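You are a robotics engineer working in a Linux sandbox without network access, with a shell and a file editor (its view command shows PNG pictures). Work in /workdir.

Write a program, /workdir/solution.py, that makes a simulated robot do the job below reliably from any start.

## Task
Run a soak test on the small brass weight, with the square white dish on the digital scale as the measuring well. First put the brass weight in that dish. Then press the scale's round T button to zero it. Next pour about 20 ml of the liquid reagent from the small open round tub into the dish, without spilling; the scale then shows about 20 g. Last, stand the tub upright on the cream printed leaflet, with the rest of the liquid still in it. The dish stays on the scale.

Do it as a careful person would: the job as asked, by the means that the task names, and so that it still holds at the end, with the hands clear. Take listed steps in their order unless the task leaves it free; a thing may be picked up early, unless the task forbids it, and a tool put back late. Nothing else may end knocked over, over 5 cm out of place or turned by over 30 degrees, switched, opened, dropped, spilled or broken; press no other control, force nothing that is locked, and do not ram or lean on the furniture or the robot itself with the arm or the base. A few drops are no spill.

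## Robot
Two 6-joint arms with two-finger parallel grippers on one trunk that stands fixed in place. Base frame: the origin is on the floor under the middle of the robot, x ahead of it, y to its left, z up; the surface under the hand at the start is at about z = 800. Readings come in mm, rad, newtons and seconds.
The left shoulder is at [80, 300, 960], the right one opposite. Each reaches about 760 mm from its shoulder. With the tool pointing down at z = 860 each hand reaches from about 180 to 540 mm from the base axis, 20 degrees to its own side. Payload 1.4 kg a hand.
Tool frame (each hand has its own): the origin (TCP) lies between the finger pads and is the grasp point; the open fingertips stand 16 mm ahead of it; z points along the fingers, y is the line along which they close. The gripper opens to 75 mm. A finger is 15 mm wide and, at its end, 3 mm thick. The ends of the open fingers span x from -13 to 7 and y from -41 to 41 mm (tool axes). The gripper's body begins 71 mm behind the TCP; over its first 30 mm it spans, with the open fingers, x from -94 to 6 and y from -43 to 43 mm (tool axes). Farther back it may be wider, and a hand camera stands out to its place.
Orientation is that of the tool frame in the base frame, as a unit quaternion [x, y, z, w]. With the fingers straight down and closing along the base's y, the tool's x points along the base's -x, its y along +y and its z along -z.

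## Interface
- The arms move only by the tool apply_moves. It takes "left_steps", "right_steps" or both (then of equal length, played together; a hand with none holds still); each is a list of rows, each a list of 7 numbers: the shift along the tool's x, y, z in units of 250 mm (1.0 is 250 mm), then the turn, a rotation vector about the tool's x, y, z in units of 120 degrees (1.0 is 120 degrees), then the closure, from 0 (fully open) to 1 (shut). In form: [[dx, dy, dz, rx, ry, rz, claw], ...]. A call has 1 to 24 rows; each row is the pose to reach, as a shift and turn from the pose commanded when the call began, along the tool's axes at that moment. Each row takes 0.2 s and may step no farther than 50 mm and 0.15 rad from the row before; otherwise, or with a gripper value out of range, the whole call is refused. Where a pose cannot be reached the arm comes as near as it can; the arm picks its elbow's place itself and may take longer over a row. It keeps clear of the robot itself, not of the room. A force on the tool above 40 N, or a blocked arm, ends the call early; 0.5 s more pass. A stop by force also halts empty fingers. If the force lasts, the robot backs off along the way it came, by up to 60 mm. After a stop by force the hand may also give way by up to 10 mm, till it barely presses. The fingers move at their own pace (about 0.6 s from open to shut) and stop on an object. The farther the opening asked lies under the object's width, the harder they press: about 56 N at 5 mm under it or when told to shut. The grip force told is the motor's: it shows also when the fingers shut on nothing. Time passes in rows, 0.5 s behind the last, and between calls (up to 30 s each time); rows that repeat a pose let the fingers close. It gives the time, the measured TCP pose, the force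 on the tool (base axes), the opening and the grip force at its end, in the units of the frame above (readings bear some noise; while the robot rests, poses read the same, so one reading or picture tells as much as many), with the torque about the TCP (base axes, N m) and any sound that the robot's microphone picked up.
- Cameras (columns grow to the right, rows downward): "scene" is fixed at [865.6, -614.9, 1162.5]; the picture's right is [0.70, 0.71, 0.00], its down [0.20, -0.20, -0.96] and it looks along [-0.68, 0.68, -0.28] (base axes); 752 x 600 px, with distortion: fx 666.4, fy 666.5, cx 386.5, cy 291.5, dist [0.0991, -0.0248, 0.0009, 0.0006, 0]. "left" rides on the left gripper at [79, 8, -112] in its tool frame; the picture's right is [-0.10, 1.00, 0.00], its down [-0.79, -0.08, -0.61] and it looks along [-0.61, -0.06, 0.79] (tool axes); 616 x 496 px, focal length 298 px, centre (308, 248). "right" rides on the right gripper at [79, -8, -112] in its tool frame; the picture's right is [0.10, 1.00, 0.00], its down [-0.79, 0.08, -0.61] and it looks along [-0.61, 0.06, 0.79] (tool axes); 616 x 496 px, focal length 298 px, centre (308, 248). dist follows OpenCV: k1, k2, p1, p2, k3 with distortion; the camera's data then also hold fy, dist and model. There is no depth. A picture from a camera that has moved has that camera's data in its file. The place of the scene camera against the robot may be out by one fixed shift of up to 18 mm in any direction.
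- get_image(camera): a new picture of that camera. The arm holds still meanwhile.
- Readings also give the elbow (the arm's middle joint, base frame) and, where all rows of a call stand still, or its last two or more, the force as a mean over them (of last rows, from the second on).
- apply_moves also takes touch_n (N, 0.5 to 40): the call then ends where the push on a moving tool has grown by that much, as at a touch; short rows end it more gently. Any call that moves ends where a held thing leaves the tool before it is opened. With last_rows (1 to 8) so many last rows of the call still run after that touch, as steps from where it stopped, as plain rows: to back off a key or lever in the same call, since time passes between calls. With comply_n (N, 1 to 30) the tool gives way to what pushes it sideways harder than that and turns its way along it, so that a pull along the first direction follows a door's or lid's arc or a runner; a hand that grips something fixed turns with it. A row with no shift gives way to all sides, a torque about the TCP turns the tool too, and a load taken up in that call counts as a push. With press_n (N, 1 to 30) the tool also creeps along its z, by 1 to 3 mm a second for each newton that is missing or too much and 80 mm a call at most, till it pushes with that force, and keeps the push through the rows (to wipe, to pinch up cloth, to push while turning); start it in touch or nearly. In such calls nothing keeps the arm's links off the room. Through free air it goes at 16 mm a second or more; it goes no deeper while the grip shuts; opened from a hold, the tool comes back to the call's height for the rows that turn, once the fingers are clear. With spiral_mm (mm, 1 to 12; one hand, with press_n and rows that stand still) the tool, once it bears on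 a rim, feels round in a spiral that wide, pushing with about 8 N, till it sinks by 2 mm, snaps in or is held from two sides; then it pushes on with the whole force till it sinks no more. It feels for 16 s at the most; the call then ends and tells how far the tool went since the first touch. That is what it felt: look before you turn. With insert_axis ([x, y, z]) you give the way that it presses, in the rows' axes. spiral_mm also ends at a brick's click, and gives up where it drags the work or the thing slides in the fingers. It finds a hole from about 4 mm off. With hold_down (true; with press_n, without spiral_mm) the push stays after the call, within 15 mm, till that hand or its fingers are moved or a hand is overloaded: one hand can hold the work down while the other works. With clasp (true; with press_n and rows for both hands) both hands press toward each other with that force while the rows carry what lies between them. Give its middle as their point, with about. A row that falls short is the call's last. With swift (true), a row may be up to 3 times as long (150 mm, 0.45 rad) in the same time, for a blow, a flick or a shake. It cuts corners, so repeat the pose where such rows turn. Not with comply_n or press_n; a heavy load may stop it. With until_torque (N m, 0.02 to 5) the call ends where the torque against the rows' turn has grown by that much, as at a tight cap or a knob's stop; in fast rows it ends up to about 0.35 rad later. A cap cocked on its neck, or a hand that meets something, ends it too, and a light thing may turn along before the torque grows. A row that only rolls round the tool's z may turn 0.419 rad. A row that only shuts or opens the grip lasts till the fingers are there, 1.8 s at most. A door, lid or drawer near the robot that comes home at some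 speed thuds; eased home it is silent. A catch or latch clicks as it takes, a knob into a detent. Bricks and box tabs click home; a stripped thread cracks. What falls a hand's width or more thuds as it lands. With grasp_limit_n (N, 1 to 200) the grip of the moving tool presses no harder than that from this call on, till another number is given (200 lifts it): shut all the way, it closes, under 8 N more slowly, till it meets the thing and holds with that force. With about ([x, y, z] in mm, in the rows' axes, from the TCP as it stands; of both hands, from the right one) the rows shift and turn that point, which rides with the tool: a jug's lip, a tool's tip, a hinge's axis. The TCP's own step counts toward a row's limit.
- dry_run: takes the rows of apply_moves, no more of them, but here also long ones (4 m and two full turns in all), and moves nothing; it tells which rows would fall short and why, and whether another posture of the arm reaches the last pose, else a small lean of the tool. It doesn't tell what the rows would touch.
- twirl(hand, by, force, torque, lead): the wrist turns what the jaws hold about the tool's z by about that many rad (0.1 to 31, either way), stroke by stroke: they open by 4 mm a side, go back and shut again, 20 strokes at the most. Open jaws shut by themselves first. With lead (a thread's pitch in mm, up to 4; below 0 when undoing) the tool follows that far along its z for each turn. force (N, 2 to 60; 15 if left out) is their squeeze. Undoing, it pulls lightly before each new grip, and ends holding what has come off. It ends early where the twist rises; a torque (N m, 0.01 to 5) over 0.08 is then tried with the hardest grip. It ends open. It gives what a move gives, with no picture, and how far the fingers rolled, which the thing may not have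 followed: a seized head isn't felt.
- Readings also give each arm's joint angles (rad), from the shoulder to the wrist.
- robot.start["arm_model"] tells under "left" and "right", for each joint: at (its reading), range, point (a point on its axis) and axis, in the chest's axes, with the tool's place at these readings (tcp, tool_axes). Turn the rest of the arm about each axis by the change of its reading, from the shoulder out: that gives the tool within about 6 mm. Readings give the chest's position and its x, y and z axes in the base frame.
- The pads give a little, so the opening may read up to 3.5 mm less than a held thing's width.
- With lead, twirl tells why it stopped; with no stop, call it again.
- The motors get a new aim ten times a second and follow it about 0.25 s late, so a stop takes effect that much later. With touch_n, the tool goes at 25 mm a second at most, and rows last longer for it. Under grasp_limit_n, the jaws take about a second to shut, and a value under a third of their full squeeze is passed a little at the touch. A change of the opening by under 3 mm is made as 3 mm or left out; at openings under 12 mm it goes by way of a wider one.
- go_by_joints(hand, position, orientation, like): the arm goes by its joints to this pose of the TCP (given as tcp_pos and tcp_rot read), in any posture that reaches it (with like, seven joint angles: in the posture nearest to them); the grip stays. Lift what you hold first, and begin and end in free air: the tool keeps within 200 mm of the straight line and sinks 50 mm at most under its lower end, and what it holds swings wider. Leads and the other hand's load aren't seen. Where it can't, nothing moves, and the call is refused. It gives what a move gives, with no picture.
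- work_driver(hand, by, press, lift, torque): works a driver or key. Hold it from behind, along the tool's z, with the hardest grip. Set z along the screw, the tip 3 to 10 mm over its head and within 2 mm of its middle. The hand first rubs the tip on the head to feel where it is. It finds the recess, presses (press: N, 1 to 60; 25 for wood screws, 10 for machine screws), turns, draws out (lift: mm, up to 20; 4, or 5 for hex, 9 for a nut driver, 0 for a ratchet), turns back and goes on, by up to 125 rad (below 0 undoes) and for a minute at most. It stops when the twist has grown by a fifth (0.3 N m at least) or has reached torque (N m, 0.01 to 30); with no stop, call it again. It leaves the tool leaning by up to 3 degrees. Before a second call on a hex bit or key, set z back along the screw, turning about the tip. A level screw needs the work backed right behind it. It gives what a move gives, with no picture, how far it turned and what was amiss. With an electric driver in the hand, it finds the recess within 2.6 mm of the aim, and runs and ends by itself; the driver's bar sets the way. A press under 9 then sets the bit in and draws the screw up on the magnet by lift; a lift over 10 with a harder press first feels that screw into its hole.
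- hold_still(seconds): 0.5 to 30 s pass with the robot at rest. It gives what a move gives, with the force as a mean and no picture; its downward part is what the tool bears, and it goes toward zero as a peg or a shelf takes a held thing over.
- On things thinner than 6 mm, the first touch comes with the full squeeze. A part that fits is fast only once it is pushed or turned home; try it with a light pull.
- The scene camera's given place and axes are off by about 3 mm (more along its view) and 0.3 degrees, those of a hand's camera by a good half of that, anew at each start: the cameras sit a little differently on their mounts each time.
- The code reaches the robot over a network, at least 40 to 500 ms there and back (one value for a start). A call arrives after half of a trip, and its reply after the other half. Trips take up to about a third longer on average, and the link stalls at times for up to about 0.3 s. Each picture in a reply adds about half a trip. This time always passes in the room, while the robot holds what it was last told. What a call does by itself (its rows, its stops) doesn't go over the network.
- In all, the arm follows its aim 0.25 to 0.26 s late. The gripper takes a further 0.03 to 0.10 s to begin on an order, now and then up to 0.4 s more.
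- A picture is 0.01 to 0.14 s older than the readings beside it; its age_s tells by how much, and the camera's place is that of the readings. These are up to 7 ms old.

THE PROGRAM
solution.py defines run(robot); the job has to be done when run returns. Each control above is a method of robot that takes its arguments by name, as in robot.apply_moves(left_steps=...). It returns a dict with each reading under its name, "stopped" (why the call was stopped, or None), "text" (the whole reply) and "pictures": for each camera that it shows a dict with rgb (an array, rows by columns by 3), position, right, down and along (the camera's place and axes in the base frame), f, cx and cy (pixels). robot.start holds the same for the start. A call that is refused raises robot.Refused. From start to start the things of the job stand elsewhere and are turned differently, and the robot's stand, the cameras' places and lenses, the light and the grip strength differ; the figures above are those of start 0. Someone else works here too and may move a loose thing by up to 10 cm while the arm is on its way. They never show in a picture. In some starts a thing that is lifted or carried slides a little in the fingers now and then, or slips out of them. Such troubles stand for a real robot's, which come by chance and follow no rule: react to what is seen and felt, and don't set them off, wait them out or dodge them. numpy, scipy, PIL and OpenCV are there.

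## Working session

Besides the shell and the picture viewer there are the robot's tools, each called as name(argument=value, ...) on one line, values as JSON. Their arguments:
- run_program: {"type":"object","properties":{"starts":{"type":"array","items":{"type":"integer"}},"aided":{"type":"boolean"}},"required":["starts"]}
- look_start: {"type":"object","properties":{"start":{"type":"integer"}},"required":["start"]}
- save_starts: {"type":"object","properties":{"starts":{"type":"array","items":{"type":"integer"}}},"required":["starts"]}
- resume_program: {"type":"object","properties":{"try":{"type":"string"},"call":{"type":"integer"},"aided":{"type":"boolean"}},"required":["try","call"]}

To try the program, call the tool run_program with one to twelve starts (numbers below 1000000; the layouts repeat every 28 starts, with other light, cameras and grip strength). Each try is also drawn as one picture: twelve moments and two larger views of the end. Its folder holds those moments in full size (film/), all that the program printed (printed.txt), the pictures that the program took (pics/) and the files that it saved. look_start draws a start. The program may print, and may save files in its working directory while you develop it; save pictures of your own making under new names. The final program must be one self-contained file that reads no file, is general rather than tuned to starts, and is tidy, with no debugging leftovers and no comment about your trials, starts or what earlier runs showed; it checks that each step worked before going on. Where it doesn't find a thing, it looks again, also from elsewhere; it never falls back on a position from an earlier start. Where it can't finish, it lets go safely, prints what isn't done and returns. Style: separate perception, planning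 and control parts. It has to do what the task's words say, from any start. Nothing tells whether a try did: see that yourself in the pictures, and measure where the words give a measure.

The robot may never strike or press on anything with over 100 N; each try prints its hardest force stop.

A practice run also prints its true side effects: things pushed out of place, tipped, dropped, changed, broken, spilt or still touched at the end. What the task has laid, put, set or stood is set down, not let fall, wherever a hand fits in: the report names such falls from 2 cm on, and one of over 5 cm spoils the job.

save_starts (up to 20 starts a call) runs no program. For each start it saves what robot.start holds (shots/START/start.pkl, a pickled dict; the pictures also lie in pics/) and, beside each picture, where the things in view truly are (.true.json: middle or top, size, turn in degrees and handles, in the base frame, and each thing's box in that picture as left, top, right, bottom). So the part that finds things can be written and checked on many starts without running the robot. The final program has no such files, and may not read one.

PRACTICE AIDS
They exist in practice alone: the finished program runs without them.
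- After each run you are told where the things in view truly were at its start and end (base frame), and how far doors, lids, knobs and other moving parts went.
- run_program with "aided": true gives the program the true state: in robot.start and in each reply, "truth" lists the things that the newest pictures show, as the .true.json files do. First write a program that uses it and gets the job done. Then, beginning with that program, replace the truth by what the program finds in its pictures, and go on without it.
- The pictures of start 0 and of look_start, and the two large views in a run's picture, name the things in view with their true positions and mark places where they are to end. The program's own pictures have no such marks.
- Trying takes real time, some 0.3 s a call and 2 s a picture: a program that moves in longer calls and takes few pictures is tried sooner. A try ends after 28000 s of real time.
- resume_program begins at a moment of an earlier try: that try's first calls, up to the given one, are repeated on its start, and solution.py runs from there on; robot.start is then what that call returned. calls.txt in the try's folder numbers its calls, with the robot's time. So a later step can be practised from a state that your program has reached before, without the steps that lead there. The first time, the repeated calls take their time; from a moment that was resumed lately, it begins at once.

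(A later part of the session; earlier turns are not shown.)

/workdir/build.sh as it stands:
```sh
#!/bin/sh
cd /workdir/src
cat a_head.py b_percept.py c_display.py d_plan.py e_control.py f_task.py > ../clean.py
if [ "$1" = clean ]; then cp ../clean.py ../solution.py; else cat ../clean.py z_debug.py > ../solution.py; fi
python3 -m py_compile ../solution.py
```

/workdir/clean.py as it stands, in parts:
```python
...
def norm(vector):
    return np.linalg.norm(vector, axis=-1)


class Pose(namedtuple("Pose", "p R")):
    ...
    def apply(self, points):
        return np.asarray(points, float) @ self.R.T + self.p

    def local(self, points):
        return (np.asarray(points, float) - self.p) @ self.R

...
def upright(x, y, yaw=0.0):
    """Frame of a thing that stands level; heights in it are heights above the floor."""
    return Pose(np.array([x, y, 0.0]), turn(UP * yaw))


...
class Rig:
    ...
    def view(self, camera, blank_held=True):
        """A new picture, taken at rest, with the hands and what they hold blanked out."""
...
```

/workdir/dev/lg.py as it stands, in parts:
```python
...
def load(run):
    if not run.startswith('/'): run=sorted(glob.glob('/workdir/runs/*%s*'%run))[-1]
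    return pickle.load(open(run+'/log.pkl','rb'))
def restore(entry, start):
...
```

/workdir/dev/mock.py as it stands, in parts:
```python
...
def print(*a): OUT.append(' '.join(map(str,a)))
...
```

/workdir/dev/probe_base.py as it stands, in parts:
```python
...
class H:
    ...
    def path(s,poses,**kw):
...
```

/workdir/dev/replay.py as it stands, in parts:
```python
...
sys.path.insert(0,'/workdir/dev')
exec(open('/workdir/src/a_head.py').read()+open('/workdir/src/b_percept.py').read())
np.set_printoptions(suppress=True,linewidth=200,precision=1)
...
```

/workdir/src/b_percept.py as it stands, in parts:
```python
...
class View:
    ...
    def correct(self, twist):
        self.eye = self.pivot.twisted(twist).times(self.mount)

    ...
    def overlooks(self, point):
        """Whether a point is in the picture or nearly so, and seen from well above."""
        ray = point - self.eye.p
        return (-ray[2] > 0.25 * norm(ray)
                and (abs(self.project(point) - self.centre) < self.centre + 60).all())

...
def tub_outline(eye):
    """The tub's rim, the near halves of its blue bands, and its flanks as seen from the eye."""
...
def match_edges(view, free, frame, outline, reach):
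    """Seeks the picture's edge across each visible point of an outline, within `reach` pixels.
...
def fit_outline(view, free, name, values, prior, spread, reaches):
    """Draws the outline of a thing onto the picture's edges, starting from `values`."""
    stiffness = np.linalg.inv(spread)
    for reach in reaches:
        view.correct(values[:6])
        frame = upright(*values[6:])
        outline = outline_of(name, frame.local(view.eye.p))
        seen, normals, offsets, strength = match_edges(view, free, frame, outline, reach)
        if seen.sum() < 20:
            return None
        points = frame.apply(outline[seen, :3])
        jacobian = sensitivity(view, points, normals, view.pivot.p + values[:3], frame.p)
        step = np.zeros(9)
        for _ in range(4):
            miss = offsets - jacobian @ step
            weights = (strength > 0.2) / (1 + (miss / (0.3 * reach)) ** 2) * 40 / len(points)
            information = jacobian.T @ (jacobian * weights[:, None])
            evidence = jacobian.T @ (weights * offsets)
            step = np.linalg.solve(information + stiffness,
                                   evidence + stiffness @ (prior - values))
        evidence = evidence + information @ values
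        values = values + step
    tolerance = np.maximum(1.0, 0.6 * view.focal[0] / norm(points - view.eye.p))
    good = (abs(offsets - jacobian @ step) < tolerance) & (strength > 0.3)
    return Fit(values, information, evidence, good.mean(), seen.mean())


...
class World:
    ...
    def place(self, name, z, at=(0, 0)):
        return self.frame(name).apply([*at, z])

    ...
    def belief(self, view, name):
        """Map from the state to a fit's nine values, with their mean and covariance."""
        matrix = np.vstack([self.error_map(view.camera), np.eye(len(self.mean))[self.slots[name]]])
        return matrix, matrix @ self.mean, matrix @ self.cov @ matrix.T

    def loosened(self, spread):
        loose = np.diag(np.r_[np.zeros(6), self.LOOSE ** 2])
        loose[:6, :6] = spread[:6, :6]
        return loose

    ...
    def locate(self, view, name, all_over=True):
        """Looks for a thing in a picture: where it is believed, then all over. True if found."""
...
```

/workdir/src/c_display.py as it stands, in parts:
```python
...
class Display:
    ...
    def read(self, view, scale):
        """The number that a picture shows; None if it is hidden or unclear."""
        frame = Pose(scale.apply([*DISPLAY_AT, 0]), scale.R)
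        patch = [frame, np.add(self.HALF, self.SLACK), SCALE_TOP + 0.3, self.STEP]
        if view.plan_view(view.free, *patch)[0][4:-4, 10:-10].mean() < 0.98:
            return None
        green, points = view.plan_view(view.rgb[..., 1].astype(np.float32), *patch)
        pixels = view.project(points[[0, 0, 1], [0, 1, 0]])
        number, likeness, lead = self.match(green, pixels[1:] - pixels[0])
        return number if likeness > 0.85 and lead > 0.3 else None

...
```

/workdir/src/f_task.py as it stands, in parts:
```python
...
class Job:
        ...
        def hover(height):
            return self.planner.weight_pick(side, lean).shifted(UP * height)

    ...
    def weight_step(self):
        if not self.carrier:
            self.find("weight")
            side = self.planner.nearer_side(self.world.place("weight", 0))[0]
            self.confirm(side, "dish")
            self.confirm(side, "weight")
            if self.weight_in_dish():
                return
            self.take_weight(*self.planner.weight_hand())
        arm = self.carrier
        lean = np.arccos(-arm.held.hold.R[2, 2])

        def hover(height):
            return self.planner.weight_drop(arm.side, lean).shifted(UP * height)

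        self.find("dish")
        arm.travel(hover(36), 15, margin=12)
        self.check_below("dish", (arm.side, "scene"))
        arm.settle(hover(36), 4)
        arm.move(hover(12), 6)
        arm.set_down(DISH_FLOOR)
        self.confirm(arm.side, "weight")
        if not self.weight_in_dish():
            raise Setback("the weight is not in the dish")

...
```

```bash
cd /workdir/dev && cat > tub_tol.py <<'EOF'
from lg import *
import os,collections
rng=np.random.default_rng(0)
good_s=[];bad_s=[]
TOLS=(1.0,1.3,1.6)
def shares(v,f):
    v.correct(f.values[:6]); fr=S.upright(*f.values[6:]); o=S.tub_outline(fr.local(v.eye.p))
    seen,nrm,off,st=S.match_edges(v,v.free,fr,o,2); z=(o[seen,2]-800).round(1); P=fr.apply(o[seen,:3])
    out=[]
    for t in TOLS:
        g=(abs(off)<np.maximum(t,.6*298/S.norm(P-v.eye.p)))&(st>.3); out.append(g.mean())
    return out
for run in sorted(glob.glob('/workdir/runs/01[237]*')):
    if run[-12:] in('013_start204','013_start205','013_start201'): continue
    log,start=load(run)
    for i,e in enumerate(log):
        if e[0]!='view' or e[1]=='scene' or 'tub' not in e[3]['known']: continue
        w,v,rd=restore(e,start)
        if S.norm(w.place('tub',830)-v.eye.p)>330 or not v.overlooks(w.place('tub',830)): continue
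        for n in ('scale','dish','leaflet'): w.locate(v,n,all_over=False)
        _,prior,spread=w.belief(v,'tub'); spread=w.loosened(spread)
        fits=[]
        for k in range(14):
            st=prior.copy()
            if k: st[6:8]+=rng.normal(size=2)*(4 if k<4 else 15 if k<10 else 60)
            f=S.fit_outline(v,v.free,'tub',st,st,spread,(12,9,6,4,3,2,2))
            if f and f.seen>.5: fits.append(f)
        if not fits: continue
        b=max(fits,key=lambda f:f.share)
        good_s.append(shares(v,b))
        for f in fits:
            dd=S.norm(f.values[6:8]-b.values[6:8])
            if dd>2.5: bad_s.append(shares(v,f)+[dd])
        if good_s[-1][0]<.75: print(os.path.basename(run),i,np.array(good_s[-1]))
G=np.array(good_s);B=np.array(bad_s)
print('good min',G.min(0),'p10',np.percentile(G,10,axis=0))
for lo,hi in((2.5,6),(6,15),(15,999)):
    m=(B[:,3]>lo)&(B[:,3]<=hi); print(lo,hi,m.sum(),'bad max',B[m,:3].max(0),'p95',np.percentile(B[m,:3],95,axis=0))
EOF
timeout 560 python3 tub_tol.py
```

```text
012_start129 8 [0.12 0.12 0.12]
012_start150 9 [0.06 0.07 0.09]
013_start200 10 [0.07 0.07 0.07]
013_start206 9 [0.06 0.07 0.09]
017_start204 109 [0.67 0.72 0.78]
017_start205 16 [0.72 0.9  0.92]
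017_start205 17 [0.62 0.75 0.87]
017_start205 22 [0.69 0.87 0.89]
017_start205 23 [0.65 0.77 0.92]
017_start205 26 [0.61 0.83 0.88]
017_start205 27 [0.62 0.7  0.85]
017_start205 32 [0.71 0.86 0.89]
017_start205 33 [0.72 0.87 0.92]
017_start205 36 [0.73 0.86 0.91]
017_start205 37 [0.65 0.74 0.83]
017_start205 42 [0.67 0.82 0.89]
017_start205 43 [0.57 0.67 0.86]
017_start209 102 [0.29 0.31 0.38]
good min [0.06 0.07 0.07] p10 [0.61 0.7  0.81]
2.5 6 23 bad max [0.49 0.67 0.74] p95 [0.43 0.53 0.6 ]
6 15 75 bad max [0.41 0.46 0.53] p95 [0.35 0.38 0.44]
15 999 347 bad max [0.32 0.38 0.43] p95 [0.23 0.27 0.31]
```

```bash
cd /workdir && python3 - <<'EOF'
import re
def sub(path, old, new, count=1):
    s=open(path).read(); assert s.count(old)>=1,(path,old); 
    open(path,'w').write(s.replace(old,new) if count==0 else s.replace(old,new,count))
sub('src/b_percept.py',"tolerance = np.maximum(1.0, 0.6 * view.focal[0] / norm(points - view.eye.p))","tolerance = np.clip(1.1 * view.focal[0] / norm(points - view.eye.p), 1.0, 1.7)")
sub('src/c_display.py',"likeness > 0.85","likeness > 0.8")
sub('src/f_task.py',"hover(36)","hover(40)",0)
EOF
./build.sh && cd dev && timeout 500 python3 mock.py 138 150 2>&1 | tail -20
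```

```text
141 L 1 w [ 630. -298.] tub [555.  43.] dish [ 570. -150.] 95 13s 
      Trying to put the weight in the dish: there is no free way for the right hand. 
      Trying to put the weight in the dish: there is no free way for the right hand. 
      Done; the scale shows 20 g.
```

```bash
cd /workdir/dev && cat mk1.py; cat mock.py | head -150
```

```text
import sys; seed=int(sys.argv[1]); sys.argv=['x']
exec(open('mock.py').read().split("if __name__=='__main__'")[0])
ro=Planner.route
def route(s,side,start,end,skin,margin,other):
    try: return ro(s,side,start,end,skin,margin,other)
    except Setback:
        OUT.append(f'  route {start.p} -> {end.p} lean {np.arccos(-end.R[2,2])/DEG:.0f} rooms {s.room(start.apply(skin)):.0f} {s.room(end.apply(skin)):.0f} margin {margin} reach up {[s.reaches(side,p.shifted(UP*h)) for p in (start,end) for h in (10,20,30,45,60)]}'); raise
Planner.route=route
R=Robot(seed%28,seed); R.onset=R.rng.uniform(44,58); j=R.job=Job(R)
R.loose={x:Chain(R.start,x) for x in SIDES}
for c in R.loose.values(): c.low=c.low-.06; c.high=c.high+.06; c.low[2]=.3
j.run(); builtins.print(*OUT,sep='\n')
import sys,pickle,time,builtins
sys.path.insert(0,'/workdir/dev'); from lay import truth
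exec(open('/workdir/clean.py').read())
np.set_printoptions(suppress=True,linewidth=200,precision=0)
OUT=[]
def print(*a): OUT.append(' '.join(map(str,a)))
class Refused(Exception): pass
class Robot:
    Refused=Refused
    def __init__(s,layout,seed):
        s.rng=rng=np.random.default_rng(seed)
        s.start=pickle.load(open(f'/workdir/shots/{layout}/start.pkl','rb')); T=truth(layout); s.r=dict(s.start); d=T['parts dish']['centre']
        s.T=dict(dish=np.array([d[0],d[1],0.]),scale=np.array([d[0]-20,d[1],0.]),leaflet=np.array([d[0]+120,d[1]+240,.1]),tub=np.r_[T['ballast tub']['centre'][:2],0.],weight=np.r_[T['brass ballast weight']['centre'][:2],0.])
        for n,r in (('tub',36),('weight',8)):
            for _ in range(50):
                p=s.T[n]+level(rng.uniform(0,7))*rng.uniform(30,100); o=s.T['weight' if n=='tub' else 'tub']
                if p[0]>245+r and (abs(p-s.T['scale'])[:2]-[85,110]).max()>r+18 and norm(p-o)>90: s.T[n]=p; break
        s.calls=0; s.slide=rng.random()<.5; s.g=0
    def hold_still(s,seconds): return s.r
    def apply_moves(s,**k):
        s.calls+=1
        side='left' if 'left_steps' in k else 'right'; rows=k[side+'_steps']; r=s.r=dict(s.r,stopped=None,text=''); arm=s.job.arms[side]; base=arm.read; P=s.job.planner
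        for n,row in enumerate(rows):
            if n%3 and n<len(rows)-1: continue
            pose=base.times(Pose(np.array(row[:3])*250,turn(np.array(row[3:6])*120*DEG))); q=s.loose[side].inverse(pose)
            if q is None or P.body_gap(side,pose)<-8: r['text']='out of reach'; OUT.append(f'   short {side} {pose.p} {q is None}'); break
            q7=np.zeros(7); q7[Chain.JOINTS]=q
            r[side+'_tcp_pos']=pose.p; r[side+'_tcp_rot']=Rotation.from_matrix(pose.R).as_quat(); r[side+'_joint angles']=q7
        w=(1-rows[-1][6])*75
        if w<1:
            for n,wd in (('tub',64),('weight',9.6)):
                if (arm.held and arm.held.name==n) or (norm((s.T[n]-r[side+'_tcp_pos'])[:2])<15 and r[side+'_tcp_pos'][2]<840): w=wd
        r[side+'_width']=w
        return r
def look(rig,camera,*names):
    R=rig.robot; held=[a.held.name for a in rig.arms.values() if a.held]; seen=set()
    for n in names:
        p=np.r_[R.T[n][:2],810]
        if n in held: continue
        if camera!='scene':
            pic=R.start['pictures'][camera]; a=rig.arms[camera]; st=Pose(np.array(R.start[camera+'_tcp_pos']),Rotation.from_quat(R.start[camera+'_tcp_rot']).as_matrix())
            eye=a.pose.times(st.inverse()).times(Pose(np.array(pic['position']),np.array([pic['right'],pic['down'],pic['along']]).T)); l=eye.local(p)
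            if l[2]<0 or abs(l[0]/l[2])>1 or not -.82<l[1]/l[2]<.6: continue
        rig.world.put(n,R.T[n]); seen.add(n)
    return seen
Rig.look=look
def lower(a,gap,overtravel=10): a.move(a.pose.shifted(-UP*gap),3); return 0.
Arm.lower_onto=lower
sd=Arm.set_down
def set_down(a,*x,**k):
    n=a.held.name; a.rig.robot.T[n]=np.r_[a.pose.times(a.held.hold.inverse()).p[:2],0]; sd(a,*x,**k)
Arm.set_down=set_down
World.felt=lambda *a:None
def see_hold(j,arm):
    R=j.rig.robot
    if R.slide and R.rng.random()<.15:
        R.slide=R.rng.random()<.4; t=np.r_[R.rng.uniform(-14,6),0,R.rng.uniform(0,16),0,R.rng.uniform(-10,10)*DEG,0]; OUT.append(f'   slide {t[:3]} {t[4]/DEG:.0f}')
        arm.held=arm.held._replace(hold=arm.held.hold.twisted(t))
    return arm.held.hold
Job.see_hold=see_hold
def grams(j,camera):
    R=j.rig.robot; R.g=max(R.g,int((j.tilt/DEG-R.onset)*2.5)); return R.g
Job.grams=grams
Display.__init__=lambda s:None
if __name__=='__main__':
    for seed in range(int(sys.argv[1]),int(sys.argv[2])):
        R=Robot(seed%28,seed); R.onset=R.rng.uniform(44,58); T0={k:v.copy() for k,v in R.T.items()}; j=R.job=Job(R); OUT.clear(); t=time.time()
        R.loose={x:Chain(R.start,x) for x in SIDES}
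        for c in R.loose.values(): c.low=c.low-.06; c.high=c.high+.06; c.low[2]=.3
        j.run()
        if len([o for o in OUT if not o.startswith('   slide') and 'has slid' not in o])>1 or 'Not' in OUT[-1]: builtins.print(seed,'L',seed%28,'w',T0['weight'][:2],'tub',T0['tub'][:2],'dish',T0['dish'][:2],R.calls,'%.0fs'%(time.time()-t),*['\n      '+o for o in (OUT if len(OUT)<9 else OUT[:6]+['...']+OUT[-2:])],flush=True)
```

```bash
cd /workdir/dev && python3 mk1.py 141
```

```text
  route [ 628. -300.  855.] -> [ 556. -154.  877.] lean 25 rooms 28 14 margin 12 reach up [True, False, False, False, False, True, True, True, True, True]
Trying to put the weight in the dish: there is no free way for the right hand.
  route [ 628. -300.  855.] -> [ 556. -154.  877.] lean 25 rooms 28 14 margin 12 reach up [True, False, False, False, False, True, True, True, True, True]
Trying to put the weight in the dish: there is no free way for the right hand.
Done; the scale shows 20 g.
```

run_program(starts=[213,214,215,216,217,218,219,220,221,222,223])

```text
start 213: the program ran to its end; ended at 278 s after 206 calls; force stops 0; side effects: none; picture: runs/018_start213/film.png
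truly, at the start (base frame, mm): brass ballast weight middle [330.0, -399.0, 807.0], turned -51.0 degrees; parts dish middle [570.0, -200.0, 829.0], turned 0.0 degrees; kitchen scale tare button middle [605.0, -286.0, 819.0], slid to -0.0 (shut 0.0, open 2.0); ballast tub middle [504.0, -25.0, 829.0], turned -91.0 degrees; instruction leaflet middle [690.0, 40.0, 800.0], its own corners [[578.0, 104.0, 800.0], [593.0, -46.0, 800.0], [802.0, -24.0, 800.0], [787.0, 126.0, 800.0]], 100% lying open; kitchen scale middle [550.0, -200.0, 809.0], turned 0.0 degrees; pod motor middle [664.0, -514.0, 823.0], turned 0.0 degrees; toothed track middle [660.0, -515.0, 802.0], slid to -0.0 (shut -130.0, open 140.0); tail lead middle [784.0, -496.0, 804.0]; sponge middle [790.0, 510.0, 876.0]
truly, at the end (base frame, mm): brass ballast weight middle [556.0, -203.0, 829.0], turned -2.0 degrees; parts dish middle [569.0, -200.0, 829.0], turned 0.0 degrees; kitchen scale tare button middle [605.0, -286.0, 819.0], slid to -0.0 (shut 0.0, open 2.0); ballast tub middle [667.0, 28.0, 829.0], turned -96.0 degrees; instruction leaflet middle [691.0, 41.0, 800.0], its own corners [[579.0, 105.0, 800.0], [594.0, -44.0, 800.0], [803.0, -24.0, 800.0], [788.0, 126.0, 800.0]], 100% lying open; kitchen scale middle [550.0, -200.0, 809.0], turned 0.0 degrees
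truly, parts that move: kitchen scale tare button slides from 0 (shut) to 2 (open) mm: -0 at the start, -0 to 2 on the way, -0 at the end; toothed track slides from -130 (shut) to 140 (open) mm: -0 at the start, -0 to -0 on the way, -0 at the end; tail left key slides from 0 (shut) to 2 (open) mm: -0 at the start, -0 to -0 on the way, -0 at the end; battery lid turns from 0 (shut) to 105 (open) degrees: -0 at the start, -0 to -0 on the way, -0 at the end; dive key slides from 0 (shut) to 2 (open) mm: -0 at the start, -0 to -0 on the way, -0 at the end; tail right key slides from 0 (shut) to 2 (open) mm: -0 at the start, -0 to -0 on the way, -0 at the end; channel switch slides from 0 (shut) to 8 (open) mm: 8 at the start, 8 to 8 on the way, 8 at the end; remote power switch slides from 0 (shut) to 8 (open) mm: 0 at the start, 0 to 0 on the way, 0 at the end
Trying to put the weight in the dish: the weight is not where it was.
Done; the scale shows 21 g.

start 214: the program ran to its end; ended at 274 s after 193 calls; force stops 0; side effects: none; picture: runs/018_start214/film.png
truly, at the start (base frame, mm): brass ballast weight middle [310.0, -359.0, 807.0], turned 6.0 degrees; parts dish middle [520.0, -150.0, 829.0], turned 0.0 degrees; kitchen scale tare button middle [555.0, -236.0, 819.0], slid to -0.0 (shut 0.0, open 2.0); ballast tub middle [459.0, 172.0, 829.0], turned -100.0 degrees; instruction leaflet middle [640.0, 90.0, 800.0], its own corners [[528.0, 154.0, 800.0], [543.0, 4.0, 800.0], [752.0, 26.0, 800.0], [737.0, 176.0, 800.0]], 100% lying open; kitchen scale middle [500.0, -150.0, 809.0], turned 0.0 degrees; toothed track middle [610.0, -465.0, 802.0], slid to -0.0 (shut -130.0, open 140.0); tail lead middle [734.0, -446.0, 804.0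]; sponge middle [740.0, 560.0, 876.0]
truly, at the end (base frame, mm): brass ballast weight middle [512.0, -156.0, 829.0], turned 37.0 degrees; parts dish middle [521.0, -153.0, 829.0], turned 0.0 degrees; kitchen scale tare button middle [555.0, -236.0, 819.0], slid to -0.0 (shut 0.0, open 2.0); ballast tub middle [645.0, 89.0, 829.0], turned -101.0 degrees; instruction leaflet middle [642.0, 89.0, 800.0], its own corners [[530.0, 153.0, 800.0], [545.0, 4.0, 800.0], [754.0, 26.0, 800.0], [738.0, 175.0, 800.0]], 100% lying open; kitchen scale middle [500.0, -150.0, 809.0], turned 0.0 degrees; pod motor middle [614.0, -464.0, 823.0], turned 0.0 degrees; toothed track middle [610.0, -465.0, 802.0], slid to -0.0 (shut -130.0, open 140.0)
truly, parts that move: kitchen scale tare button slides from 0 (shut) to 2 (open) mm: -0 at the start, -0 to 2 on the way, -0 at the end; toothed track slides from -130 (shut) to 140 (open) mm: -0 at the start, -0 to -0 on the way, -0 at the end; tail left key slides from 0 (shut) to 2 (open) mm: -0 at the start, -0 to -0 on the way, -0 at the end; tail right key slides from 0 (shut) to 2 (open) mm: -0 at the start, -0 to -0 on the way, -0 at the end; channel switch slides from 0 (shut) to 8 (open) mm: 8 at the start, 8 to 8 on the way, 8 at the end; remote power switch slides from 0 (shut) to 8 (open) mm: 0 at the start, 0 to 0 on the way, 0 at the end; battery lid turns from 0 (shut) to 105 (open) degrees: -0 at the start, -0 to -0 on the way, -0 at the end; climb key slides from 0 (shut) to 2 (open) mm: -0 at the start, -0 to -0 on the way, -0 at the end
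Done; the scale shows 20 g.

start 215: the program ran to its end; ended at 235 s after 184 calls; force stops 0; side effects: none; picture: runs/018_start215/film.png
truly, at the start (base frame, mm): brass ballast weight middle [360.0, -289.0, 807.0], turned -116.0 degrees; parts dish middle [520.0, -100.0, 829.0], turned 0.0 degrees; kitchen scale tare button middle [555.0, -186.0, 819.0], slid to -0.0 (shut 0.0, open 2.0); ballast tub middle [456.0, 112.0, 829.0], turned -177.0 degrees; instruction leaflet middle [640.0, 140.0, 800.0], its own corners [[528.0, 204.0, 800.0], [543.0, 54.0, 800.0], [752.0, 76.0, 800.0], [737.0, 226.0, 800.0]], 100% lying open; kitchen scale middle [500.0, -100.0, 809.0], turned 0.0 degrees; toothed track middle [610.0, -415.0, 802.0], slid to -0.0 (shut -130.0, open 140.0); sticky tab middle [827.0, 272.0, 801.0], turned 8.0 degrees; release card middle [830.0, 250.0, 800.0], turned 8.0 degrees
truly, at the end (base frame, mm): brass ballast weight middle [510.0, -103.0, 829.0], turned -95.0 degrees; parts dish middle [520.0, -100.0, 829.0], turned 0.0 degrees; kitchen scale tare button middle [555.0, -186.0, 819.0], slid to -0.0 (shut 0.0, open 2.0); ballast tub middle [647.0, 139.0, 829.0], turned -167.0 degrees; instruction leaflet middle [641.0, 140.0, 800.0], its own corners [[529.0, 203.0, 800.0], [545.0, 54.0, 800.0], [754.0, 77.0, 800.0], [738.0, 226.0, 800.0]], 100% lying open; pod motor middle [614.0, -414.0, 823.0], turned 0.0 degrees; kitchen scale middle [500.0, -100.0, 809.0], turned 0.0 degrees; toothed track middle [610.0, -415.0, 802.0], slid to -0.0 (shut -130.0, open 140.0)
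truly, parts that move: kitchen scale tare button slides from 0 (shut) to 2 (open) mm: -0 at the start, -0 to 2 on the way, -0 at the end; toothed track slides from -130 (shut) to 140 (open) mm: -0 at the start, -0 to -0 on the way, -0 at the end; tail left key slides from 0 (shut) to 2 (open) mm: -0 at the start, -0 to -0 on the way, -0 at the end; tail right key slides from 0 (shut) to 2 (open) mm: -0 at the start, -0 to -0 on the way, -0 at the end; channel switch slides from 0 (shut) to 8 (open) mm: 8 at the start, 8 to 8 on the way, 8 at the end; climb key slides from 0 (shut) to 2 (open) mm: -0 at the start, -0 to -0 on the way, -0 at the end; dive key slides from 0 (shut) to 2 (open) mm: -0 at the start, -0 to -0 on the way, -0 at the end; remote power switch slides from 0 (shut) to 8 (open) mm: 0 at the start, 0 to 0 on the way, 0 at the end
Done; the scale shows 20 g.

start 216: the program ran to its end; ended at 299 s after 278 calls; force stops 0; side effects: none; picture: runs/018_start216/film.png
truly, at the start (base frame, mm): brass ballast weight middle [464.0, -419.0, 807.0], turned 175.0 degrees; parts dish middle [470.0, -200.0, 829.0], turned 0.0 degrees; kitchen scale tare button middle [505.0, -286.0, 819.0], slid to -0.0 (shut 0.0, open 2.0); ballast tub middle [278.0, -117.0, 829.0], turned 136.0 degrees; instruction leaflet middle [590.0, 40.0, 800.0], its own corners [[478.0, 104.0, 800.0], [493.0, -46.0, 800.0], [702.0, -24.0, 800.0], [687.0, 126.0, 800.0]], 100% lying open; pod power switch middle [557.0, -506.0, 843.0], slid to 0.0 (shut 0.0, open 6.0); pod motor middle [564.0, -514.0, 823.0], turned 0.0 degrees; toothed track middle [560.0, -515.0, 802.0], slid to -0.0 (shut -130.0, open 140.0); sponge middle [690.0, 510.0, 876.0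]; sticky tab middle [777.0, 172.0, 801.0], turned 8.0 degrees; release card middle [780.0, 150.0, 800.0], turned 8.0 degrees; sticky tab middle [783.0, 128.0, 801.0], turned 8.0 degrees
truly, at the end (base frame, mm): brass ballast weight middle [458.0, -200.0, 829.0], turned -155.0 degrees; parts dish middle [470.0, -200.0, 829.0], turned 0.0 degrees; kitchen scale tare button middle [505.0, -286.0, 819.0], slid to -0.0 (shut 0.0, open 2.0); ballast tub middle [596.0, 38.0, 829.0], turned -175.0 degrees; instruction leaflet middle [592.0, 39.0, 800.0], its own corners [[479.0, 102.0, 800.0], [496.0, -47.0, 800.0], [705.0, -23.0, 800.0], [688.0, 126.0, 800.0]], 100% lying open; kitchen scale middle [450.0, -200.0, 809.0], turned 0.0 degrees; pod power switch middle [557.0, -506.0, 843.0], slid to 0.0 (shut 0.0, open 6.0); pod motor middle [564.0, -514.0, 823.0], turned 0.0 degrees; toothed track middle [560.0, -515.0, 802.0], slid to -0.0 (shut -130.0, open 140.0)
truly, parts that move: kitchen scale tare button slides from 0 (shut) to 2 (open) mm: -0 at the start, -0 to 2 on the way, -0 at the end; pod power switch slides from 0 (shut) to 6 (open) mm: 0 at the start, 0 to 0 on the way, 0 at the end; toothed track slides from -130 (shut) to 140 (open) mm: -0 at the start, -0 to -0 on the way, -0 at the end; tail left key slides from 0 (shut) to 2 (open) mm: -0 at the start, -0 to -0 on the way, -0 at the end; tail right key slides from 0 (shut) to 2 (open) mm: -0 at the start, -0 to -0 on the way, -0 at the end; battery lid turns from 0 (shut) to 105 (open) degrees: -0 at the start, -0 to -0 on the way, -0 at the end; rocker arm turns from 0 (shut) to 35 (open) degrees: -0 at the start, -0 to -0 on the way, -0 at the end; channel switch slides from 0 (shut) to 8 (open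) mm: 8 at the start, 8 to 8 on the way, 8 at the end
Done; the scale shows 20 g.

start 217: the program ran to its end; ended at 247 s after 184 calls; force stops 0; side effects: none; picture: runs/018_start217/film.png
truly, at the start (base frame, mm): brass ballast weight middle [307.0, -368.0, 807.0], turned -179.0 degrees; parts dish middle [520.0, -150.0, 829.0], turned 0.0 degrees; kitchen scale tare button middle [555.0, -236.0, 819.0], slid to -0.0 (shut 0.0, open 2.0); ballast tub middle [389.0, 44.0, 829.0], turned 53.0 degrees; instruction leaflet middle [640.0, 90.0, 800.0], its own corners [[528.0, 154.0, 800.0], [543.0, 4.0, 800.0], [752.0, 26.0, 800.0], [737.0, 176.0, 800.0]], 100% lying open; kitchen scale middle [500.0, -150.0, 809.0], turned 0.0 degrees; pod motor middle [614.0, -464.0, 823.0], turned 0.0 degrees; toothed track middle [610.0, -465.0, 802.0], slid to -0.0 (shut -130.0, open 140.0); tail lead middle [734.0, -446.0, 804.0]; tail left key middle [808.0, -362.0, 831.0], slid to -0.0 (shut 0.0, open 2.0); sponge middle [740.0, 560.0, 876.0]; tail right key middle [830.0, -362.0, 831.0], slid to -0.0 (shut 0.0, open 2.0); sticky tab middle [827.0, 222.0, 801.0], turned 8.0 degrees
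truly, at the end (base frame, mm): brass ballast weight middle [507.0, -154.0, 829.0], turned -146.0 degrees; parts dish middle [520.0, -150.0, 829.0], turned 0.0 degrees; kitchen scale tare button middle [555.0, -236.0, 819.0], slid to -0.0 (shut 0.0, open 2.0); ballast tub middle [646.0, 88.0, 829.0], turned 70.0 degrees; instruction leaflet middle [642.0, 89.0, 800.0], its own corners [[529.0, 153.0, 800.0], [545.0, 4.0, 800.0], [754.0, 26.0, 800.0], [738.0, 175.0, 800.0]], 100% lying open; kitchen scale middle [500.0, -150.0, 809.0], turned 0.0 degrees; pod motor middle [614.0, -464.0, 823.0], turned 0.0 degrees; toothed track middle [610.0, -465.0, 802.0], slid to -0.0 (shut -130.0, open 140.0)
truly, parts that move: kitchen scale tare button slides from 0 (shut) to 2 (open) mm: -0 at the start, -0 to 2 on the way, -0 at the end; toothed track slides from -130 (shut) to 140 (open) mm: -0 at the start, -0 to -0 on the way, -0 at the end; tail left key slides from 0 (shut) to 2 (open) mm: -0 at the start, -0 to -0 on the way, -0 at the end; tail right key slides from 0 (shut) to 2 (open) mm: -0 at the start, -0 to -0 on the way, -0 at the end; climb key slides from 0 (shut) to 2 (open) mm: -0 at the start, -0 to -0 on the way, -0 at the end; battery lid turns from 0 (shut) to 105 (open) degrees: -0 at the start, -0 to -0 on the way, -0 at the end; channel switch slides from 0 (shut) to 8 (open) mm: 8 at the start, 8 to 8 on the way, 8 at the end; remote power switch slides from 0 (shut) to 8 (open) mm: 0 at the start, 0 to 0 on the way, 0 at the end
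Done; the scale shows 20 g.

start 218: the program ran to its end; ended at 282 s after 261 calls; force stops 0; side effects: none; picture: runs/018_start218/film.png
truly, at the start (base frame, mm): brass ballast weight middle [369.0, -298.0, 807.0], turned -110.0 degrees; parts dish middle [520.0, -200.0, 829.0], turned 0.0 degrees; kitchen scale tare button middle [555.0, -286.0, 819.0], slid to -0.0 (shut 0.0, open 2.0); ballast tub middle [355.0, 24.0, 829.0], turned -106.0 degrees; instruction leaflet middle [640.0, 40.0, 800.0], its own corners [[528.0, 104.0, 800.0], [543.0, -46.0, 800.0], [752.0, -24.0, 800.0], [737.0, 126.0, 800.0]], 100% lying open; kitchen scale middle [500.0, -200.0, 809.0], turned 0.0 degrees; pod motor middle [614.0, -514.0, 823.0], turned 0.0 degrees; toothed track middle [610.0, -515.0, 802.0], slid to -0.0 (shut -130.0, open 140.0); tail lead middle [734.0, -496.0, 804.0]; sponge middle [740.0, 510.0, 876.0]
truly, at the end (base frame, mm): brass ballast weight middle [509.0, -202.0, 829.0], turned -112.0 degrees; parts dish middle [520.0, -200.0, 829.0], turned 0.0 degrees; kitchen scale tare button middle [555.0, -286.0, 819.0], slid to -0.0 (shut 0.0, open 2.0); ballast tub middle [644.0, 39.0, 829.0], turned -88.0 degrees; instruction leaflet middle [641.0, 40.0, 800.0], its own corners [[528.0, 103.0, 800.0], [544.0, -46.0, 800.0], [753.0, -24.0, 800.0], [737.0, 125.0, 800.0]], 100% lying open; kitchen scale middle [500.0, -200.0, 809.0], turned 0.0 degrees; pod motor middle [614.0, -514.0, 823.0], turned 0.0 degrees; toothed track middle [610.0, -515.0, 802.0], slid to -0.0 (shut -130.0, open 140.0)
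truly, parts that move: kitchen scale tare button slides from 0 (shut) to 2 (open) mm: -0 at the start, -0 to 2 on the way, -0 at the end; toothed track slides from -130 (shut) to 140 (open) mm: -0 at the start, -0 to -0 on the way, -0 at the end; tail left key slides from 0 (shut) to 2 (open) mm: -0 at the start, -0 to -0 on the way, -0 at the end; pod power switch slides from 0 (shut) to 6 (open) mm: 0 at the start, 0 to 0 on the way, 0 at the end; battery lid turns from 0 (shut) to 105 (open) degrees: -0 at the start, -0 to -0 on the way, -0 at the end; tail right key slides from 0 (shut) to 2 (open) mm: -0 at the start, -0 to -0 on the way, -0 at the end; channel switch slides from 0 (shut) to 8 (open) mm: 8 at the start, 8 to 8 on the way, 8 at the end; remote power switch slides from 0 (shut) to 8 (open) mm: 0 at the start, 0 to 0 on the way, 0 at the end
Trying to put the weight in the dish: the weight is not where it was.
Done; the scale shows 21 g.

start 219: the program ran to its end; ended at 294 s after 231 calls; force stops 0; side effects: none; picture: runs/018_start219/film.png
truly, at the start (base frame, mm): brass ballast weight middle [436.0, -397.0, 807.0], turned 98.0 degrees; parts dish middle [520.0, -150.0, 829.0], turned 0.0 degrees; kitchen scale tare button middle [555.0, -236.0, 819.0], slid to -0.0 (shut 0.0, open 2.0); ballast tub middle [477.0, 153.0, 829.0], turned -79.0 degrees; instruction leaflet middle [640.0, 90.0, 800.0], its own corners [[528.0, 154.0, 800.0], [543.0, 4.0, 800.0], [752.0, 26.0, 800.0], [737.0, 176.0, 800.0]], 100% lying open; kitchen scale middle [500.0, -150.0, 809.0], turned 0.0 degrees; toothed track middle [610.0, -465.0, 802.0], slid to -0.0 (shut -130.0, open 140.0); tail lead middle [734.0, -446.0, 804.0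]; sponge middle [740.0, 560.0, 876.0]; sticky tab middle [827.0, 222.0, 801.0], turned 8.0 degrees
truly, at the end (base frame, mm): brass ballast weight middle [510.0, -155.0, 829.0], turned 130.0 degrees; parts dish middle [520.0, -150.0, 829.0], turned 0.0 degrees; kitchen scale tare button middle [555.0, -236.0, 819.0], slid to -0.0 (shut 0.0, open 2.0); ballast tub middle [644.0, 88.0, 829.0], turned -80.0 degrees; instruction leaflet middle [643.0, 89.0, 800.0], its own corners [[530.0, 153.0, 800.0], [546.0, 3.0, 800.0], [755.0, 26.0, 800.0], [739.0, 175.0, 800.0]], 100% lying open; kitchen scale middle [500.0, -150.0, 809.0], turned 0.0 degrees; pod motor middle [614.0, -464.0, 823.0], turned 0.0 degrees; toothed track middle [610.0, -465.0, 802.0], slid to -0.0 (shut -130.0, open 140.0)
truly, parts that move: kitchen scale tare button slides from 0 (shut) to 2 (open) mm: -0 at the start, -0 to 2 on the way, -0 at the end; toothed track slides from -130 (shut) to 140 (open) mm: -0 at the start, -0 to -0 on the way, -0 at the end; tail left key slides from 0 (shut) to 2 (open) mm: -0 at the start, -0 to -0 on the way, -0 at the end; tail right key slides from 0 (shut) to 2 (open) mm: -0 at the start, -0 to -0 on the way, -0 at the end; rocker arm turns from 0 (shut) to 35 (open) degrees: -0 at the start, -0 to -0 on the way, -0 at the end; battery lid turns from 0 (shut) to 105 (open) degrees: -0 at the start, -0 to -0 on the way, -0 at the end; channel switch slides from 0 (shut) to 8 (open) mm: 8 at the start, 8 to 8 on the way, 8 at the end; remote power switch slides from 0 (shut) to 8 (open) mm: 0 at the start, 0 to 0 on the way, 0 at the end
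Done; the scale shows 20 g.

start 220: the program ran to its end; ended at 317 s after 288 calls; force stops 0; side effects: none; picture: runs/018_start220/film.png
truly, at the start (base frame, mm): brass ballast weight middle [342.0, -254.0, 807.0], turned -157.0 degrees; parts dish middle [520.0, -150.0, 829.0], turned 0.0 degrees; kitchen scale tare button middle [555.0, -236.0, 819.0], slid to -0.0 (shut 0.0, open 2.0); ballast tub middle [390.0, 117.0, 829.0], turned 135.0 degrees; instruction leaflet middle [640.0, 90.0, 800.0], its own corners [[528.0, 154.0, 800.0], [543.0, 4.0, 800.0], [752.0, 26.0, 800.0], [737.0, 176.0, 800.0]], 100% lying open; kitchen scale middle [500.0, -150.0, 809.0], turned 0.0 degrees; toothed track middle [610.0, -465.0, 802.0], slid to -0.0 (shut -130.0, open 140.0); sponge middle [740.0, 560.0, 876.0]
truly, at the end (base frame, mm): brass ballast weight middle [509.0, -155.0, 829.0], turned -149.0 degrees; parts dish middle [519.0, -150.0, 829.0], turned 0.0 degrees; kitchen scale tare button middle [555.0, -236.0, 819.0], slid to -0.0 (shut 0.0, open 2.0); ballast tub middle [645.0, 90.0, 829.0], turned 144.0 degrees; instruction leaflet middle [642.0, 89.0, 800.0], its own corners [[529.0, 152.0, 800.0], [546.0, 3.0, 800.0], [755.0, 26.0, 800.0], [738.0, 175.0, 800.0]], 100% lying open; kitchen scale middle [500.0, -150.0, 809.0], turned 0.0 degrees; pod motor middle [614.0, -464.0, 823.0], turned 0.0 degrees; toothed track middle [610.0, -465.0, 802.0], slid to -0.0 (shut -130.0, open 140.0)
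truly, parts that move: kitchen scale tare button slides from 0 (shut) to 2 (open) mm: -0 at the start, -0 to 2 on the way, -0 at the end; toothed track slides from -130 (shut) to 140 (open) mm: -0 at the start, -0 to -0 on the way, -0 at the end; tail left key slides from 0 (shut) to 2 (open) mm: -0 at the start, -0 to -0 on the way, -0 at the end; pod power switch slides from 0 (shut) to 6 (open) mm: 0 at the start, 0 to 0 on the way, 0 at the end; battery lid turns from 0 (shut) to 105 (open) degrees: -0 at the start, -0 to -0 on the way, -0 at the end; tail right key slides from 0 (shut) to 2 (open) mm: -0 at the start, -0 to -0 on the way, -0 at the end; channel switch slides from 0 (shut) to 8 (open) mm: 8 at the start, 8 to 8 on the way, 8 at the end; remote power switch slides from 0 (shut) to 8 (open) mm: 0 at the start, 0 to 0 on the way, 0 at the end
Done; the scale shows 21 g.

start 221: the program ran to its end; ended at 325 s after 180 calls; force stops 0; side effects: none; picture: runs/018_start221/film.png
truly, at the start (base frame, mm): brass ballast weight middle [350.0, -350.0, 807.0], turned -114.0 degrees; parts dish middle [520.0, -150.0, 829.0], turned 0.0 degrees; kitchen scale tare button middle [555.0, -236.0, 819.0], slid to -0.0 (shut 0.0, open 2.0); ballast tub middle [379.0, 129.0, 829.0], turned 42.0 degrees; instruction leaflet middle [640.0, 90.0, 800.0], its own corners [[528.0, 154.0, 800.0], [543.0, 4.0, 800.0], [752.0, 26.0, 800.0], [737.0, 176.0, 800.0]], 100% lying open; kitchen scale middle [500.0, -150.0, 809.0], turned 0.0 degrees; toothed track middle [610.0, -465.0, 802.0], slid to -0.0 (shut -130.0, open 140.0); sponge middle [740.0, 560.0, 876.0]; sticky tab middle [827.0, 222.0, 801.0], turned 8.0 degrees
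truly, at the end (base frame, mm): brass ballast weight middle [510.0, -152.0, 829.0], turned -85.0 degrees; parts dish middle [520.0, -150.0, 829.0], turned 0.0 degrees; kitchen scale tare button middle [555.0, -236.0, 819.0], slid to -0.0 (shut 0.0, open 2.0); ballast tub middle [646.0, 88.0, 829.0], turned 51.0 degrees; instruction leaflet middle [642.0, 90.0, 800.0], its own corners [[529.0, 152.0, 800.0], [547.0, 3.0, 800.0], [755.0, 27.0, 800.0], [738.0, 176.0, 800.0]], 100% lying open; kitchen scale middle [500.0, -150.0, 809.0], turned 0.0 degrees; pod motor middle [614.0, -464.0, 823.0], turned 0.0 degrees; toothed track middle [610.0, -465.0, 802.0], slid to -0.0 (shut -130.0, open 140.0)
truly, parts that move: kitchen scale tare button slides from 0 (shut) to 2 (open) mm: -0 at the start, -0 to 2 on the way, -0 at the end; toothed track slides from -130 (shut) to 140 (open) mm: -0 at the start, -0 to -0 on the way, -0 at the end; tail left key slides from 0 (shut) to 2 (open) mm: -0 at the start, -0 to -0 on the way, -0 at the end; tail right key slides from 0 (shut) to 2 (open) mm: -0 at the start, -0 to -0 on the way, -0 at the end; channel switch slides from 0 (shut) to 8 (open) mm: 8 at the start, 8 to 8 on the way, 8 at the end; remote power switch slides from 0 (shut) to 8 (open) mm: 0 at the start, 0 to 0 on the way, 0 at the end; climb key slides from 0 (shut) to 2 (open) mm: -0 at the start, -0 to -0 on the way, -0 at the end; battery lid turns from 0 (shut) to 105 (open) degrees: -0 at the start, -0 to -0 on the way, -0 at the end
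Done; the scale shows 20 g.

start 222: the program ran to its end; ended at 261 s after 186 calls; force stops 0; side effects: none; picture: runs/018_start222/film.png
truly, at the start (base frame, mm): brass ballast weight middle [492.0, -384.0, 807.0], turned 65.0 degrees; parts dish middle [520.0, -150.0, 829.0], turned 0.0 degrees; kitchen scale tare button middle [555.0, -236.0, 819.0], slid to -0.0 (shut 0.0, open 2.0); ballast tub middle [442.0, 58.0, 829.0], turned -38.0 degrees; instruction leaflet middle [640.0, 90.0, 800.0], its own corners [[528.0, 154.0, 800.0], [543.0, 4.0, 800.0], [752.0, 26.0, 800.0], [737.0, 176.0, 800.0]], 100% lying open; charger plug middle [560.0, -731.0, 805.0], turned 0.0 degrees; pod motor middle [614.0, -464.0, 823.0], turned 0.0 degrees; toothed track middle [610.0, -465.0, 802.0], slid to -0.0 (shut -130.0, open 140.0); sponge middle [740.0, 560.0, 876.0]; sticky tab middle [827.0, 222.0, 801.0], turned 8.0 degrees
truly, at the end (base frame, mm): brass ballast weight middle [510.0, -154.0, 829.0], turned 95.0 degrees; parts dish middle [521.0, -152.0, 829.0], turned 0.0 degrees; kitchen scale tare button middle [555.0, -236.0, 819.0], slid to -0.0 (shut 0.0, open 2.0); ballast tub middle [646.0, 88.0, 829.0], turned -30.0 degrees; instruction leaflet middle [641.0, 90.0, 800.0], its own corners [[529.0, 153.0, 800.0], [544.0, 4.0, 800.0], [753.0, 26.0, 800.0], [738.0, 175.0, 800.0]], 100% lying open; kitchen scale middle [500.0, -150.0, 809.0], turned 0.0 degrees; pod motor middle [614.0, -464.0, 823.0], turned 0.0 degrees; toothed track middle [610.0, -465.0, 802.0], slid to -0.0 (shut -130.0, open 140.0)
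truly, parts that move: kitchen scale tare button slides from 0 (shut) to 2 (open) mm: -0 at the start, -0 to 2 on the way, -0 at the end; toothed track slides from -130 (shut) to 140 (open) mm: -0 at the start, -0 to -0 on the way, -0 at the end; tail left key slides from 0 (shut) to 2 (open) mm: -0 at the start, -0 to -0 on the way, -0 at the end; tail right key slides from 0 (shut) to 2 (open) mm: -0 at the start, -0 to -0 on the way, -0 at the end; battery lid turns from 0 (shut) to 105 (open) degrees: -0 at the start, -0 to -0 on the way, -0 at the end; rocker arm turns from 0 (shut) to 35 (open) degrees: -0 at the start, -0 to -0 on the way, -0 at the end; climb key slides from 0 (shut) to 2 (open) mm: -0 at the start, -0 to -0 on the way, -0 at the end; channel switch slides from 0 (shut) to 8 (open) mm: 8 at the start, 8 to 8 on the way, 8 at the end
Done; the scale shows 20 g.

start 223: the program ran to its end; ended at 288 s after 193 calls; force stops 0; side effects: none; picture: runs/018_start223/film.png
truly, at the start (base frame, mm): brass ballast weight middle [305.0, -131.0, 807.0], turned 120.0 degrees; parts dish middle [520.0, -50.0, 829.0], turned 0.0 degrees; kitchen scale tare button middle [555.0, -136.0, 819.0], slid to -0.0 (shut 0.0, open 2.0); ballast tub middle [340.0, 111.0, 829.0], turned -162.0 degrees; instruction leaflet middle [640.0, 190.0, 800.0], its own corners [[528.0, 254.0, 800.0], [543.0, 104.0, 800.0], [752.0, 126.0, 800.0], [737.0, 276.0, 800.0]], 100% lying open; pod motor middle [614.0, -364.0, 823.0], turned 0.0 degrees; toothed track middle [610.0, -365.0, 802.0], slid to -0.0 (shut -130.0, open 140.0); kitchen scale middle [500.0, -50.0, 809.0], turned 0.0 degrees; tail lead middle [734.0, -346.0, 804.0]; release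 card middle [830.0, 300.0, 800.0], turned 8.0 degrees; sticky tab middle [833.0, 278.0, 801.0], turned 8.0 degrees
truly, at the end (base frame, mm): brass ballast weight middle [511.0, -55.0, 829.0], turned 113.0 degrees; parts dish middle [520.0, -50.0, 829.0], turned 0.0 degrees; kitchen scale tare button middle [555.0, -136.0, 819.0], slid to -0.0 (shut 0.0, open 2.0); ballast tub middle [644.0, 188.0, 829.0], turned -113.0 degrees; instruction leaflet middle [641.0, 190.0, 800.0], its own corners [[529.0, 253.0, 800.0], [545.0, 104.0, 800.0], [753.0, 127.0, 800.0], [737.0, 276.0, 800.0]], 100% lying open; pod motor middle [614.0, -364.0, 823.0], turned 0.0 degrees; toothed track middle [610.0, -365.0, 802.0], slid to -0.0 (shut -130.0, open 140.0); kitchen scale middle [500.0, -50.0, 809.0], turned 0.0 degrees; charger plug middle [560.0, -631.0, 805.0], turned 0.0 degrees
truly, parts that move: kitchen scale tare button slides from 0 (shut) to 2 (open) mm: -0 at the start, -0 to 2 on the way, -0 at the end; toothed track slides from -130 (shut) to 140 (open) mm: -0 at the start, -0 to -0 on the way, -0 at the end; tail left key slides from 0 (shut) to 2 (open) mm: -0 at the start, -0 to -0 on the way, -0 at the end; tail right key slides from 0 (shut) to 2 (open) mm: -0 at the start, -0 to -0 on the way, -0 at the end; channel switch slides from 0 (shut) to 8 (open) mm: 8 at the start, 8 to 8 on the way, 8 at the end; climb key slides from 0 (shut) to 2 (open) mm: -0 at the start, -0 to -0 on the way, -0 at the end; remote power switch slides from 0 (shut) to 8 (open) mm: 0 at the start, 0 to 0 on the way, 0 at the end; battery lid turns from 0 (shut) to 105 (open) degrees: -0 at the start, -0 to -0 on the way, -0 at the end
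Done; the scale shows 20 g.
```

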